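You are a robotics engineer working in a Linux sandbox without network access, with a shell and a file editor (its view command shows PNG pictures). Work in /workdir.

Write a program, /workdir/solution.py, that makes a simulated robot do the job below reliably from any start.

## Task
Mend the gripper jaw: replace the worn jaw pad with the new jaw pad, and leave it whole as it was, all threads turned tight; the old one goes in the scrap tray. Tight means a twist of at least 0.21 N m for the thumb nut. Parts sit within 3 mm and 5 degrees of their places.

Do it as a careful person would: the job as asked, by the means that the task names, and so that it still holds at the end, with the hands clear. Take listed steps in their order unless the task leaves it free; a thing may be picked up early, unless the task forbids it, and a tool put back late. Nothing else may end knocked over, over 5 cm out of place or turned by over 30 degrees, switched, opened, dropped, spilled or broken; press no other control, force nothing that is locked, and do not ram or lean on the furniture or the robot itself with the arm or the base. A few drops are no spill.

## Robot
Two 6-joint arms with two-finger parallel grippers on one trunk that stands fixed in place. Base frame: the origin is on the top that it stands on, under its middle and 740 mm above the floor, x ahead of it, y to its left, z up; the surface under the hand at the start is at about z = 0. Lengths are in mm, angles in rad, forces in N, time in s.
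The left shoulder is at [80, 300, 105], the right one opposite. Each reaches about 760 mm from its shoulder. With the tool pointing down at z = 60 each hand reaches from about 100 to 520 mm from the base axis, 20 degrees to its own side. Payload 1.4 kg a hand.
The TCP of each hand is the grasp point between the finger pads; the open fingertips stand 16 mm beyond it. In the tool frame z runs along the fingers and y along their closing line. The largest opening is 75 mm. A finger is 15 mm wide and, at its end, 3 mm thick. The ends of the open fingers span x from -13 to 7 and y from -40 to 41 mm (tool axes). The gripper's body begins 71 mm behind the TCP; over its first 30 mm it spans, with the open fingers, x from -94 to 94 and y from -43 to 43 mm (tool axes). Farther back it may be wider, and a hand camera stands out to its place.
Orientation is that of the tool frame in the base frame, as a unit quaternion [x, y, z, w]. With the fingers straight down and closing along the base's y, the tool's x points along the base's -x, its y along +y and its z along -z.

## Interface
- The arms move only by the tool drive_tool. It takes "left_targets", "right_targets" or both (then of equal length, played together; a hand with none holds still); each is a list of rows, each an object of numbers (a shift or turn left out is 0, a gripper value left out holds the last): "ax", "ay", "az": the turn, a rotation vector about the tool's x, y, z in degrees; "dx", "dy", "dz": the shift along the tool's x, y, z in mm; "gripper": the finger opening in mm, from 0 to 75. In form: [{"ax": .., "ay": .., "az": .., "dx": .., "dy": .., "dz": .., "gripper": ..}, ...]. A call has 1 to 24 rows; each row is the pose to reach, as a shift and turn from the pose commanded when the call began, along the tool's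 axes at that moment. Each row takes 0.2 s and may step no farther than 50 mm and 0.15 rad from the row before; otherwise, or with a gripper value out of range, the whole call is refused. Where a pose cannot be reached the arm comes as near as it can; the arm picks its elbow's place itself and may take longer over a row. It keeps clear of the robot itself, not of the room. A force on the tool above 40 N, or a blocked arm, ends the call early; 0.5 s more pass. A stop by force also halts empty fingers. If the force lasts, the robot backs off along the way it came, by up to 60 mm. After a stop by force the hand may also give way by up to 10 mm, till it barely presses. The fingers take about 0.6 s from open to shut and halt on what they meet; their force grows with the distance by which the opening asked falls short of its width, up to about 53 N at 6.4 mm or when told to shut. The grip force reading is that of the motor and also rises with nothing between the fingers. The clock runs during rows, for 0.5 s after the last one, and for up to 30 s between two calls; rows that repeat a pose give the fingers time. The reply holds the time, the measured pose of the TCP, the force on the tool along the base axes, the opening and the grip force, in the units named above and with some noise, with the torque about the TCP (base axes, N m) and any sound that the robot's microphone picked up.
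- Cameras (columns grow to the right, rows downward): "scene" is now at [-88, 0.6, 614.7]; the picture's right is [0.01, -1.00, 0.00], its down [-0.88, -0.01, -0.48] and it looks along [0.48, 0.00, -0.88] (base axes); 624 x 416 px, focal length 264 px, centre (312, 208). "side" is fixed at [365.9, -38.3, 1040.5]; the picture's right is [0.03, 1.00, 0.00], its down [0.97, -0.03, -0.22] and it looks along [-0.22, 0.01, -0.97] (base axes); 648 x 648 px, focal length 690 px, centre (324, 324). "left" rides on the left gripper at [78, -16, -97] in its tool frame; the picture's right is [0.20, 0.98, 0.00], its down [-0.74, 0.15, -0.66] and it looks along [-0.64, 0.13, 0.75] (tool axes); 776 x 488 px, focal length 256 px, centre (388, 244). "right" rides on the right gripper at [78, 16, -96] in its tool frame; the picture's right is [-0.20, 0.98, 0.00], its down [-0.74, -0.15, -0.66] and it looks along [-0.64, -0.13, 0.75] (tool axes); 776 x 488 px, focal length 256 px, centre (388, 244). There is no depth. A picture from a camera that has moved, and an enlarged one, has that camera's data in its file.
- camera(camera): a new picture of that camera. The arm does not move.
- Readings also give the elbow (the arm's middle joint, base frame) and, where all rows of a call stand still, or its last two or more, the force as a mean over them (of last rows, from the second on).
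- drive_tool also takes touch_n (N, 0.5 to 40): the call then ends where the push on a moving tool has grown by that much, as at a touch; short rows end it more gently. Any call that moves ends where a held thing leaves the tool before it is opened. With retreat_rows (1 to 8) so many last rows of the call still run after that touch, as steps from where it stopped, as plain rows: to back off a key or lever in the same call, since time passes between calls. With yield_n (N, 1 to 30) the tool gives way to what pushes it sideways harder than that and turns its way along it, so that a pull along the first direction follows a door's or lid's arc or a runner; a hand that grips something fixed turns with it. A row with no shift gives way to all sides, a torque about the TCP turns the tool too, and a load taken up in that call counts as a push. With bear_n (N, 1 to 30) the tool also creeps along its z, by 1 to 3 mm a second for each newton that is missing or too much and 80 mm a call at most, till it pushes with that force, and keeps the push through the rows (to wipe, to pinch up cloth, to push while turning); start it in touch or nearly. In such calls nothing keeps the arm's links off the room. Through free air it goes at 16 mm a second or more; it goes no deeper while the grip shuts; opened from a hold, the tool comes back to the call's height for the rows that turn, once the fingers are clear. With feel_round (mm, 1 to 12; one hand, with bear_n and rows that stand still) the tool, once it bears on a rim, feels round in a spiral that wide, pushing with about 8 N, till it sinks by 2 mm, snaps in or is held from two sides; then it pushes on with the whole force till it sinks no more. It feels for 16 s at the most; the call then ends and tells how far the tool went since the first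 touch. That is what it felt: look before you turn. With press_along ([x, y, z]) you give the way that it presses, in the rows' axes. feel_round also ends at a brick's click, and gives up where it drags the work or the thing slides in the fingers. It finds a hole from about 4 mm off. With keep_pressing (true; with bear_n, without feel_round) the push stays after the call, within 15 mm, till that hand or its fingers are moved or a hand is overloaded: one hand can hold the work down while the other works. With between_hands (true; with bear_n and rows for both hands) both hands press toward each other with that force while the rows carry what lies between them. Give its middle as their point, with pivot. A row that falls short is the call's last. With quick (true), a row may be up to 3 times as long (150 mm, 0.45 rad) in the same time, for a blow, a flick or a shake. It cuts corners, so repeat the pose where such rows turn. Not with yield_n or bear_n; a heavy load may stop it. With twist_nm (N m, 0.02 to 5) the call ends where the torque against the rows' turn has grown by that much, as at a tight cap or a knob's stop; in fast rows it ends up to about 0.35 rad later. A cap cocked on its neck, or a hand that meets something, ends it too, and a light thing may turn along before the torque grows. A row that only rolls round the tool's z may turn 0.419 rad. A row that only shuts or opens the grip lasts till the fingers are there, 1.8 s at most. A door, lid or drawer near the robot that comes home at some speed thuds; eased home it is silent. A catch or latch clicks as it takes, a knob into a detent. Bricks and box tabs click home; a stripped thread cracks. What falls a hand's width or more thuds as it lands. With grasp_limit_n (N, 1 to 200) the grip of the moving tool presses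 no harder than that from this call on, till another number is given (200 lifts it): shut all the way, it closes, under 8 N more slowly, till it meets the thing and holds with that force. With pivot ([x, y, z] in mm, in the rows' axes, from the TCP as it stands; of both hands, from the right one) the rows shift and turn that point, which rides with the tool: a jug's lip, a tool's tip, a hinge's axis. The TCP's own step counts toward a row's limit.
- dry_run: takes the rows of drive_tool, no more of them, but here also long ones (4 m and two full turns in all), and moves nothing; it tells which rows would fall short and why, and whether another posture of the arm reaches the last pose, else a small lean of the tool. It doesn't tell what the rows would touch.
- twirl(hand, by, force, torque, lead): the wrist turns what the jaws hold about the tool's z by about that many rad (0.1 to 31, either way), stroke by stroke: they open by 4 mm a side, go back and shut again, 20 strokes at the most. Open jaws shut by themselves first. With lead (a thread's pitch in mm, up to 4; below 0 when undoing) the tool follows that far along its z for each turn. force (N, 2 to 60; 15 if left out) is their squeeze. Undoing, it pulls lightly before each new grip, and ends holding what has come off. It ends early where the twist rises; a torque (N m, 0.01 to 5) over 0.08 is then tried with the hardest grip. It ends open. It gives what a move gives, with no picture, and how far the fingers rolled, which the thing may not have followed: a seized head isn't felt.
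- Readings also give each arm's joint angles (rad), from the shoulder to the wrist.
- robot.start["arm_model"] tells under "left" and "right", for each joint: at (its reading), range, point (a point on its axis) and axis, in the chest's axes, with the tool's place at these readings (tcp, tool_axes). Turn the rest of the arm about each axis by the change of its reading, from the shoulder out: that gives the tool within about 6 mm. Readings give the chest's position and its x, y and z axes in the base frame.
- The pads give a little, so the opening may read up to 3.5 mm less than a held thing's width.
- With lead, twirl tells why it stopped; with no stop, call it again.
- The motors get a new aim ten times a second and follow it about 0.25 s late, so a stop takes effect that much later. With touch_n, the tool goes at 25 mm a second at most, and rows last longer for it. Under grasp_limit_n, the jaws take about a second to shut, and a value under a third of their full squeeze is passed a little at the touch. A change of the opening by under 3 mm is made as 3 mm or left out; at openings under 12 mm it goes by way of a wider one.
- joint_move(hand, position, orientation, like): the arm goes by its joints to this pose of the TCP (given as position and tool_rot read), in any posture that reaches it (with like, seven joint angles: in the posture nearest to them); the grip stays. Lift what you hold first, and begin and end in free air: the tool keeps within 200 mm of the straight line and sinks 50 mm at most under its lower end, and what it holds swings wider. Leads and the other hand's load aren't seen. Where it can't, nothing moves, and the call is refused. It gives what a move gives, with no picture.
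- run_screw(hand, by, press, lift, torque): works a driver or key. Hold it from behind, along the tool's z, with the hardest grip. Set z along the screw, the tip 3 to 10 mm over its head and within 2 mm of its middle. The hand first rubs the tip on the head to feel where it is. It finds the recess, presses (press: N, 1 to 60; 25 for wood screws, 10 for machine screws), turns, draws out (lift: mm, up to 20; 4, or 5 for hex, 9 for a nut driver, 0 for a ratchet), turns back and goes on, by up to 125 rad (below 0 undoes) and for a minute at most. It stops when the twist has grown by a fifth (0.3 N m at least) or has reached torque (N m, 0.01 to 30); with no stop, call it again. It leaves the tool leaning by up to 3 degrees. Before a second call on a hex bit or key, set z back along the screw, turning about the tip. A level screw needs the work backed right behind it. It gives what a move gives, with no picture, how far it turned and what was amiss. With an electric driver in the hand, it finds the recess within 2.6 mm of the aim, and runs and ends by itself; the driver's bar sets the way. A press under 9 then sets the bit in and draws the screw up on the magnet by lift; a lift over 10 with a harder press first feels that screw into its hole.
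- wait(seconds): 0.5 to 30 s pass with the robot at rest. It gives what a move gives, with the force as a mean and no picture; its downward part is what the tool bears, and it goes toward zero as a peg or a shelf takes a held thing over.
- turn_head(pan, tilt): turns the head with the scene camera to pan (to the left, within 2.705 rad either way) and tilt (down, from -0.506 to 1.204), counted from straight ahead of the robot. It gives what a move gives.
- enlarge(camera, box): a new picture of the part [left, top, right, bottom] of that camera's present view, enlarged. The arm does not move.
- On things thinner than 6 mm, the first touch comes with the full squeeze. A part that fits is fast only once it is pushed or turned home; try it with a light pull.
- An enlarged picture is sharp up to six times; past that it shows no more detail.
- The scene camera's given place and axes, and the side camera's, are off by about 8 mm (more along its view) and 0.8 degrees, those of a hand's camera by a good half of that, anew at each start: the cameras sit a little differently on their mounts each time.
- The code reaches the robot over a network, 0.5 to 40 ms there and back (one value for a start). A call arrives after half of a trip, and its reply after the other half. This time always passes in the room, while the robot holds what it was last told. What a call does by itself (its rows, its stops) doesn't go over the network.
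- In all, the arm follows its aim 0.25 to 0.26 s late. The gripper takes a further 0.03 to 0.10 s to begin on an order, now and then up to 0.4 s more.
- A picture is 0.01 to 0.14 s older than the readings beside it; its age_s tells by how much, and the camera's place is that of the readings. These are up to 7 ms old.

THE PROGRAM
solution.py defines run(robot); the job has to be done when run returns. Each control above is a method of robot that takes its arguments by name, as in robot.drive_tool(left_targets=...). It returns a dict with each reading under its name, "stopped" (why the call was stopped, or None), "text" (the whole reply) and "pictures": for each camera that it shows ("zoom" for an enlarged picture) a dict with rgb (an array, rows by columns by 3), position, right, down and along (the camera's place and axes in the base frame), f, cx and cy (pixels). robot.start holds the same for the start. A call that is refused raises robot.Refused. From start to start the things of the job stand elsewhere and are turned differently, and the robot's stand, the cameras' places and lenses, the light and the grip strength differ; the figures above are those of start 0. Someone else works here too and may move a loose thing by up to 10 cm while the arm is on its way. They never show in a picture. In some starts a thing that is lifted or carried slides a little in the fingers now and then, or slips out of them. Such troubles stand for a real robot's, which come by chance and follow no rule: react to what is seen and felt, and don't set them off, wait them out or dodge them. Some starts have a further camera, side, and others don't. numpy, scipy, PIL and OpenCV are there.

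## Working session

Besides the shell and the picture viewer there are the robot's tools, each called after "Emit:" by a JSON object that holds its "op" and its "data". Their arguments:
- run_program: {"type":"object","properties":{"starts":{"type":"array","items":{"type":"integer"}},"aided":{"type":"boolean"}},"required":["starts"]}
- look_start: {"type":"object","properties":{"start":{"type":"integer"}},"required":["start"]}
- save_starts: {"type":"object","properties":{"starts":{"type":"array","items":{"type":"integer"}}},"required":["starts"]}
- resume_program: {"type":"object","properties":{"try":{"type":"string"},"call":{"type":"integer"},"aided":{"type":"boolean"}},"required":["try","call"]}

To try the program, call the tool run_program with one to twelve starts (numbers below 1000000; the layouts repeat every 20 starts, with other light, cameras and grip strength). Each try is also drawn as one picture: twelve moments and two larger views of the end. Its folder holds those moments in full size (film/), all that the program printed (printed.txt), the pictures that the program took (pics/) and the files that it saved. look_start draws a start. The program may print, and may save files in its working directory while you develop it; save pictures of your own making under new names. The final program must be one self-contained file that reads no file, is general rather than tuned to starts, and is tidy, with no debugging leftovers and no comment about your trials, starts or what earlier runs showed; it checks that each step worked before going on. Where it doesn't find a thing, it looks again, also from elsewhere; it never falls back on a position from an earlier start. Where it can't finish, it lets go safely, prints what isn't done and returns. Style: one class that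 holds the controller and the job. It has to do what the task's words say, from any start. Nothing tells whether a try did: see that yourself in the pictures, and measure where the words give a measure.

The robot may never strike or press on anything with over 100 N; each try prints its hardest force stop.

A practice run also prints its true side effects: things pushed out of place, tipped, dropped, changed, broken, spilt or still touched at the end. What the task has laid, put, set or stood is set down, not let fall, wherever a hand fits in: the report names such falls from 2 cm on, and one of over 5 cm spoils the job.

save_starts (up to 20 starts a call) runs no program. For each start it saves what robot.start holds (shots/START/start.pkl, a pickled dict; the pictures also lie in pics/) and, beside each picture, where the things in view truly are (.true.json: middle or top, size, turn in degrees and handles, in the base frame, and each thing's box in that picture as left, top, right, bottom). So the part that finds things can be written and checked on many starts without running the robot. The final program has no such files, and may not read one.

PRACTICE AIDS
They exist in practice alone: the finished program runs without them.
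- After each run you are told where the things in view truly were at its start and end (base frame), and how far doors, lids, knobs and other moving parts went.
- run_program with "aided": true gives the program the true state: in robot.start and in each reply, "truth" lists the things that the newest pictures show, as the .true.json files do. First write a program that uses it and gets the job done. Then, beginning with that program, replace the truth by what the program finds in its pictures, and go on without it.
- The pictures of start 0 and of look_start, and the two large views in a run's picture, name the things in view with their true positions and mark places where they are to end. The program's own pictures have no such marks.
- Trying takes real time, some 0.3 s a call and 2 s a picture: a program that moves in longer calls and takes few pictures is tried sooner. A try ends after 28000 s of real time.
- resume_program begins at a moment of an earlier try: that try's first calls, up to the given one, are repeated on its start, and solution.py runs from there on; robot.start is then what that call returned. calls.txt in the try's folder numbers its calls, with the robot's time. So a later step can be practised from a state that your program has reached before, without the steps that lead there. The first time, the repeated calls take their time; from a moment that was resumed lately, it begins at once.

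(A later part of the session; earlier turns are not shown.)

```bash
cd /workdir/dev; cat src/d_control.py; cat src/h_job.py
```

```text
class Mender:
    def __init__(self, robot):
        self.robot = robot
        self.now = robot.start
        self.arms = robot.start['arm_model']
        self.chest = pose(robot.start['chest position'], np.transpose(robot.start['chest axes']))
        self.mount = {hand: inverse(self.read(hand)) @ camera_pose(robot.start['pictures'][hand])
                      for hand in HANDS}
        self.head_error = np.eye(4)
        self.error = {hand: ERROR for hand in HANDS}
        self.doubt = {hand: np.diag(ERROR_SIGMA ** 2) for hand in HANDS}
        self.lying = {}
        self.bare = np.zeros(MAP_SIZE, np.uint8)
        self.held = {}
        self.span = {hand: NUT_SPAN for hand in HANDS}
        self.active = None
        self.drag = {}
        self.turned = set()
        self.tries = 0

    # ---- The arms

    def call(self, control, **arguments):
        try:
            reply = getattr(self.robot, control)(**arguments)
        except self.robot.Refused as refusal:
            raise RuntimeError(f'the robot refused a call: {refusal}') from refusal
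        if 'left_position' in reply:
            self.now = reply
        return reply

    def read(self, hand):
        return pose(self.now[hand + '_position'], Rotation.from_quat(self.now[hand + '_tool_rot']).as_matrix())

    def joints(self, hand):
        return np.array(self.now[hand + '_joint angles'])[JOINTS]

    def width(self, hand):
        return self.now[hand + '_gripper_width']

    def base(self, hand):
        return carry(self.chest, self.arms[hand]['point'][0])[:2]

    def bearing(self, hand, point):
        """The direction from the arm's base to a point, in degrees."""
        x, y = point[:2] - self.base(hand)
        return np.degrees(np.arctan2(y, x))

    def chain(self, hand, joints):
        """The tool's pose as it reads at these joint angles, its Jacobian, and how the errors move it."""
        arm, at, points, axes = self.arms[hand], self.chest, [], []
        for index, angle in zip(JOINTS, joints):
            axis = np.array(arm['axis'][index]) / np.linalg.norm(arm['axis'][index])
            point = np.array(arm['point'][index])
            points.append(carry(at, point))
            axes.append(at[:3, :3] @ axis)
            at = at @ pose(point, axis * (angle - arm['at'][index])) @ pose(-point)
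        at = at @ pose(arm['tcp'], rotvec(np.transpose(arm['tool_axes'])))
        points, axes = np.array(points), np.array(axes)
        jacobian = np.vstack([np.cross(axes, at[:3, 3] - points).T, axes.T])
        load = (np.cross((points[4] + at[:3, 3]) / 2 - points, [0, 0, -1]) * axes).sum(1) / 300
        return at, jacobian, np.hstack([jacobian, (jacobian * load)[:, 1:3], np.eye(6)[:, :3], np.eye(6)])

    def tool(self, hand):
        """Where the tool truly is."""
        return nudge(self.read(hand), self.chain(hand, self.joints(hand))[2] @ self.error[hand])

    def solve(self, hand, goal, joints):
        """The joint angles that bring the tool to goal, the readings' error there, and the miss."""
        weight = np.array([1, 1, 1, 200, 200, 200])
        for _ in range(25):
            at, jacobian, effect = self.chain(hand, joints)
            miss = gap(nudge(at, effect @ self.error[hand]), goal) * weight
            if np.linalg.norm(miss) < 0.05:
                break
            slope = jacobian * weight[:, None]
            step = np.linalg.solve(slope.T @ slope + 25 * np.eye(6), slope.T @ miss)
            joints = joints + step / max(1, np.abs(step).max() / 0.4)
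        return joints, effect @ self.error[hand], np.linalg.norm(miss)

    def posture(self, hand, goal):
        """Joint angles that come near a pose, with the elbow up and the wrist above the fingers."""
        axes, bearing = self.arms[hand]['axis'], self.bearing(hand, carry(goal, HAND_BALLS[3, :3]))
        roll = wrap(heading(goal) - bearing - 180)
        return np.array([np.radians(bearing) * np.sign(axes[0][2]), 0.3, 1.7, 1.1, np.pi / 2,
                         np.radians(roll) * np.sign(axes[6][2])])

    def tipped(self, hand, goal):
        """A pose, tipped about the TCP as far as it takes to keep the wrist's pitch within its range."""
        for _ in range(6):
            joints = self.solve(hand, goal, self.posture(hand, goal))[0]
            excess = joints[3] - self.arms[hand]['range'][JOINTS[3]][1] + 0.04
            if excess < 0.01:
                break
            goal = nudge(goal, np.r_[0, 0, 0, -min(0.7 * excess, 0.15) * self.chain(hand, joints)[1][3:, 3]])
        return goal

    def ease(self, hand, goal):
        """How far a pose stays from the joints' limits, the head's post and the arms' feet; at -1 it is barred."""
        joints = self.posture(hand, goal)
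        if abs(joints[5]) > 2.35:
            return -1.0
        joints, _, miss = self.solve(hand, goal, joints)
        low, high = np.array(self.arms[hand]['range'])[JOINTS].T
        balls, radii = carry(goal, HAND_BALLS[:, :3])[:, :2], HAND_BALLS[:, 3]
        post = min(*np.linalg.norm(balls - POST, axis=1) - radii - 30,
                   *np.linalg.norm(np.linspace(self.base(hand), balls[3], 12) - POST, axis=1) - 85)
        base = self.base('left' if goal[1, 3] > 0 else 'right')
        foot = min(*np.linalg.norm(balls - base, axis=1) - radii - 45,
                   np.linalg.norm(np.maximum(np.abs(balls[0] - base) - FOOT, 0)) - 32)
        return -1.0 if miss > 1 or post < 0 else min(*(joints - low), *(high - joints), post / 100, foot / 100)

    def rows(self, hand, steps, control='drive_tool', **options):
        """Drives by poses that are given in the frame of the present command."""
        opening = {'gripper': options.pop('gripper')} if 'gripper' in options else {}
        rows, turn = [], np.zeros(3)
        for step in steps:
            short = rotvec(step)
            long = short * (1 - 2 * np.pi / max(np.linalg.norm(short), 0.1))
            turn = min(short, long, key=lambda option: np.linalg.norm(option - turn))
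            rows.append(dict(zip(('dx', 'dy', 'dz', 'ax', 'ay', 'az'),
                                 np.r_[step[:3, 3], np.degrees(turn)].tolist()), **opening))
        return self.call(control, **{hand + '_targets': rows}, **options)

    def steps(self, hand, path):
        """Turns poses of the true tool into steps from the present command."""
        joints, back = self.joints(hand), inverse(self.read(hand))
        for goal in path:
            joints, error, _ = self.solve(hand, goal, joints)
            yield back @ nudge(goal, -error)

    def follow(self, hand, path, **options):
        """Leads the true tool through these poses; returns why it stopped early, if it did."""
        while path:
            steps, reached = [np.eye(4)], 0
            for goal in self.steps(hand, path[:24]):
                start, step = steps[-1], gap(steps[-1], goal)
                parts = int(np.ceil(max(np.linalg.norm(step[:3]) / 45, np.linalg.norm(step[3:]) / 0.149, 1)))
                if len(steps) + parts > 25 and reached:
                    break
                steps += [nudge(start, step * (k + 1) / parts) for k in range(parts)]
                reached += 1
            reply, path = self.rows(hand, steps[1:25], **options), path[reached:]
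            if reply['stopped'] or 'out of reach' in reply['text']:
                return reply['stopped'] or 'out of reach'
        return None

    def reaches(self, hand, goal, margin):
        """Asks the robot whether the hand, as far open as it is, can come down to a pose and all round it."""
        path = self.route(hand, raised(goal, 45))
        path = path[::1 + len(path) // 14] + [raised(goal, 45)]
        path += [pose((x * margin, y * margin, z)) @ goal
                 for z in (20, -2) for x, y in ((1, 0), (0, 1), (-1, 0), (0, -1))]
        return 'fall short' not in self.rows(hand, self.steps(hand, path), 'dry_run')['text']

    def line(self, hand, goal, stride=25, **options):
        start = self.tool(hand)
        step = gap(start, goal)
        count = int(np.ceil(max(np.linalg.norm(step[:3]) / stride, np.linalg.norm(step[3:]) / 0.12, 1)))
        return self.follow(hand, [nudge(start, step * (k + 1) / count) for k in range(count)], **options)

    def settle(self, hand, goal, within, tries=4, **options):
        """Goes to a pose, and corrects what friction leaves over; tells whether nothing was in the way."""
        for _ in range(tries):
            tool = self.tool(hand)
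            miss = gap(tool, goal)
            shift, turn = np.linalg.norm(miss[:3] * [1, 1, 0.6]), np.degrees(np.linalg.norm(miss[3:]))
            if shift < within and turn < within:
                break
            if (self.line(hand, nudge(tool, miss * np.repeat([0.7 if shift < 4 else 1, turn > 0.8], 3)), **options)
                    or self.now[hand + '_force'][2] > 10):
                return False
        return True

    def rise(self, hand, height, **options):
        """Lifts the tool to a height; tells whether nothing held it down."""
        low = self.tool(hand)[2, 3]
        for _ in range(3):
            start = self.tool(hand)
            lifts = np.linspace(0, height - start[2, 3], 2 + int(abs(height - start[2, 3]) / 25))[1:]
            if lifts[-1] < 3:
                break
            if self.follow(hand, [self.tipped(hand, raised(start, by)) for by in lifts], **options):
                return not self.now['stopped'] or self.tool(hand)[2, 3] > low + 5
        return True

    def route(self, hand, goal):
        """A way over everything to a pose: straight, but round the arm's base and within the roll's range."""
        height = max(self.carrying_height(hand), self.carrying_height(hand, goal), goal[2, 3])
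        start, base = self.tool(hand), self.base(hand)
        ends = []
        for at in (start, goal):
            wrist, tip = self.bearing(hand, carry(at, HAND_BALLS[3, :3])), self.bearing(hand, at[:3, 3])
            roll = wrap(heading(at) - wrist - 180) + wrap(wrist - tip)
            ends.append(np.r_[at[:2, 3], np.linalg.norm(at[:2, 3] - base), roll,
                              rotvec(inverse(downward(at[:3, 3], heading(at))) @ at)])
        swing = abs(self.bearing(hand, start[:3, 3]) - self.bearing(hand, goal[:3, 3]))
        step = ends[1] - ends[0]
        count = int(np.ceil(max(np.linalg.norm(step[:2]) / 28, (swing + abs(step[3])) / 7.5, 2)))
        path = []
        for share in np.arange(1, count + 1) / count:
            now = ends[0] + step * share
            out = now[:2] - base
            point = base + out * max(1, min(now[2], 230) / np.linalg.norm(out))
            path.append(downward((*point, height), self.bearing(hand, point) + 180 + now[3]) @ pose(turn=now[4:]))
        path[:-1] = [self.before_leaflet(hand, at) for at in path[:-1]]
        return [self.tipped(hand, at) for at in path + ([goal] if abs(goal[2, 3] - height) > 2 else [])]

    def bulk(self, hand):
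        """Points on the hand and its load, in the tool's frame."""
        if hand not in self.held:
            return hand_points(40)
        name, offset = self.held[hand]
        return np.vstack([hand_points(40), carry(offset, THINGS[name].wire)])

    def before_leaflet(self, hand, tool):
        """A pose, drawn back as far as it takes to keep the hand and its load off the leaflet."""
        if 'leaflet' not in self.lying:
            return tool
        leaflet = self.lying['leaflet']
        x, y, z = carry(inverse(leaflet) @ tool, self.bulk(hand)).T
        return pose(-leaflet[:3, 0] * max(0, (x + 10 - z / 2 - np.maximum(np.abs(y) - 230, 0)).max())) @ tool

    def cruise(self, hand, goal, **options):
        """Goes over everything to a pose; tells whether it got there."""
        if not self.rise(hand, self.carrying_height(hand)):
            return False
        path = self.route(hand, goal)
        self.follow(hand, path, **options)
        return np.linalg.norm(gap(self.tool(hand), path[-1]) * np.repeat([1, 100], 3)) < 30

    def carrying_height(self, hand, tool=None):
        """The TCP's height at which the hand and its load, turned as in this pose, pass over everything."""
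        tool = self.tool(hand) if tool is None else tool
        top = max([STUD_TOP] + [self.corners(name)[:, 2].max() for name in SEATS if name in self.lying])
        return max(0 if hand in self.held else CRUISE, top + CLEARANCE - (self.bulk(hand) @ tool[2, :3]).min())

    def over(self, hand, goal):
        """The pose at the carrying height over a pose of the tool."""
        return raised(goal, max(0, self.carrying_height(hand, goal) - goal[2, 3]))

    def use(self, hand):
        """Clears the other hand out of the way."""
        if self.active not in (None, hand):
            self.rest(self.active)
        self.active = hand

    def rest(self, hand, bearing=50):
        """Takes the hand aside; where the robot itself bars the straight way, the arm goes by its joints."""
        bearing *= np.sign(self.base(hand)[1])
        goal = downward(carry(pose((*self.base(hand), 0)) @ spin(bearing), (215, 0, 115)), bearing + 180)
        if not (self.cruise(hand, goal) or self.cruise(hand, goal)):
            self.call('joint_move', hand=hand, position=goal[:3, 3].tolist(),
                      orientation=Rotation.from_matrix(goal[:3, :3]).as_quat().tolist(),
                      like=np.insert(self.posture(hand, goal), 2, 0).tolist())
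        self.active = None

    def grip(self, hand, opening, force=FULL_GRIP):
        self.rows(hand, [np.eye(4)], gripper=opening, grasp_limit_n=force)

    def gripped(self, hand):
        return -6 < self.width(hand) - self.span[hand] < 3.5

    def release(self, hand):
        self.grip(hand, self.span[hand] + SPARE_WIDTH)

    def press(self, hand, force, **options):
        """Presses straight down till the tool sinks no more."""
        for _ in range(1 if options else 9):
            start = self.tool(hand)
            self.rows(hand, [np.eye(4)] * 7, bear_n=force, press_along=(-start[2, :3]).tolist(), **options)
            if self.now['stopped'] or self.tool(hand)[2, 3] > start[2, 3] - 3:
                break

    def slide(self, hand, shift):
        """Pressing down lightly, pushes sideways till friction has let the tool go that far, or till it sinks."""
        start, way = self.tool(hand), shift / np.linalg.norm(shift)
        for _ in range(10):
            tool = self.tool(hand)
            gone = gap(start, tool)[:3]
            if gone[2] < -2 or (gone[:2] - shift) @ way > 0.3 or np.hypot(*self.now[hand + '_force'][:2]) > 14:
                break
            step = shift + 1.5 * way - gone[:2]
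            self.line(hand, pose((*step * 2 / np.linalg.norm(step), 0)) @ tool, stride=0.6, bear_n=3,
                      press_along=(-tool[2, :3]).tolist())

    def unload(self, hand):
        """Gives way to the force on the tool, so that the hand does not jump when it opens."""
        for _ in range(2):
            force = np.array(self.now[hand + '_force'])
            if np.linalg.norm(force) > 5:
                self.line(hand, pose(force * min(0.7, 12 / np.linalg.norm(force))) @ self.tool(hand))

    # ---- The job

    def is_done(self, name, state):
        if name not in self.lying:
            return False
        at, core = self.lying[name], THINGS[name].core
        in_tray = (np.abs(carry(inverse(self.lying['tray']) @ at, core)) < (45, 75, 30)).all()
        return {'on the table': carry(at, core)[2] < core[2] + 6 and not in_tray, 'in the tray': in_tray,
                'home': self.is_home(name, at)}.get(state, (name, state) in self.turned)

    def steps_left(self):
        """What is still to be done, in its order: the things and the states that they are to be in."""
        clearing = (CLEARING if not self.is_done('new pad', 'home')
                    else CLEARING[:2] if not self.is_done('frame', 'home') else [])
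        return [step for step in clearing + MENDING if not self.is_done(*step)]

    def destination(self, name, state):
        if state == 'in the tray':
            return self.lying['tray'] @ pose((0, 0, TRAY_FLOOR))
        return self.seat(name) if state == 'home' else None

    def take(self, name, goal):
        """Takes a thing up; a nut on a stud is undone first."""
        self.turned = {step for step in self.turned if step[0] != name}
        if THINGS[name] is NUT and self.is_home(name, self.lying[name]):
            hand = name.split()[0]
            self.use(hand)
            self.unscrew(hand)
        else:
            hand = self.pick(name, goal)
        if not self.rise(hand, self.carrying_height(hand), touch_n=20):
            raise RuntimeError(f'the {name} does not lift')

    def move(self, name, state):
        """Takes a thing to the table, the tray or its seat, or as far toward it as one grip allows."""
        goal = self.destination(name, state)
        if not self.held:
            self.take(name, goal)
        hand, = self.held
        self.use(hand)
        if slant(self.held[hand][1]) > 35:
            (self.roll_over if 'pad' in name and slant(self.held[hand][1]) > 135 else self.turn_up)(hand)
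            return self.find(name, self.trace)
        self.check_hold(hand, ALONG)
        grasp = inverse(self.held[hand][1])
        if goal is None or not is_plain(name, grasp) or self.facing(hand, name, goal, grasp)[1] <= 0:
            self.lay_aside(hand, goal)
        else:
            (self.insert if state == 'home' else self.discard)(hand, goal)
        self.rise(hand, self.tool(hand)[2, 3] + 30)
        if not self.refit(name, self.look(hand, name), least=0.3 if state == 'in the tray' else 0.5):
            raise RuntimeError(f'the {name} is not where it was put')

    def turn(self, name, state):
        side = name.split()[0]
        self.use(side)
        (self.run_down if state == 'run down' else self.tighten)(side)
        self.turned.add((name, state))

    def draw_back(self):
        """Takes the working hand out of the way, with what it still holds, unless that is caught."""
        hand = self.active
        if hand in self.held and not self.gripped(hand):
            at = self.holding(hand)
            self.lying[self.held.pop(hand)[0]] = raised(at, -at[2, 3])
        if hand is not None:
            self.unload(hand)
            if hand not in self.held:
                self.release(hand)
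                if self.width(hand) < self.span[hand] + SPARE_WIDTH - 4:
                    self.grip(hand, max(0, self.width(hand) - 4))
            if not self.rise(hand, self.carrying_height(hand), touch_n=15) and hand in self.held:
                self.let_go(hand)
            self.rest(hand)

    def recover(self, name):
        """Finds out anew where everything is, after a mishap with a thing."""
        self.draw_back()
        self.review(['tray'])
        if not self.held:
            self.find(name, self.trace)
            self.review([other for other in SEATS if other != name])

    def mend(self):
        """Does step after step, and whatever a mishap has undone, till a last look finds nothing amiss."""
        self.survey()
        for _ in range(60):
            if not self.steps_left():
                self.draw_back()
                unseen = self.review(['tray', *SEATS])
                if unseen:
                    raise RuntimeError(f'the {unseen[0]} is not seen in the last look')
                if not self.steps_left():
                    return
            name, state = self.steps_left()[0]
            try:
                (self.turn if state in ('run down', 'snug', 'tight') else self.move)(name, state)
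            except RuntimeError as mishap:
                print(f'Mishap: {mishap}.')
                self.recover(name)
            self.tries = 0 if self.is_done(name, state) else self.tries + 1
            if self.tries > 12:
                break
        raise RuntimeError('the job makes no headway')

    def give_up(self):
        """Sets down what is still held, and takes the hands away."""
        self.draw_back()
        for hand in list(self.held):
            try:
                self.lay_aside(hand, None)
            except RuntimeError:
                self.press(hand, 3)
                self.let_go(hand)
            self.rest(hand)

    def work(self):
        try:
            self.mend()
            print('The jaw is mended.')
        except RuntimeError as reason:
            with suppress(RuntimeError):
                self.give_up()
            steps = self.steps_left() if 'new pad' in self.bodies() else MENDING
            print(f'Stopped: {reason}. Not done:', '; '.join(f'{name} {state}' for name, state in steps))


def run(robot):
    Mender(robot).work()
```

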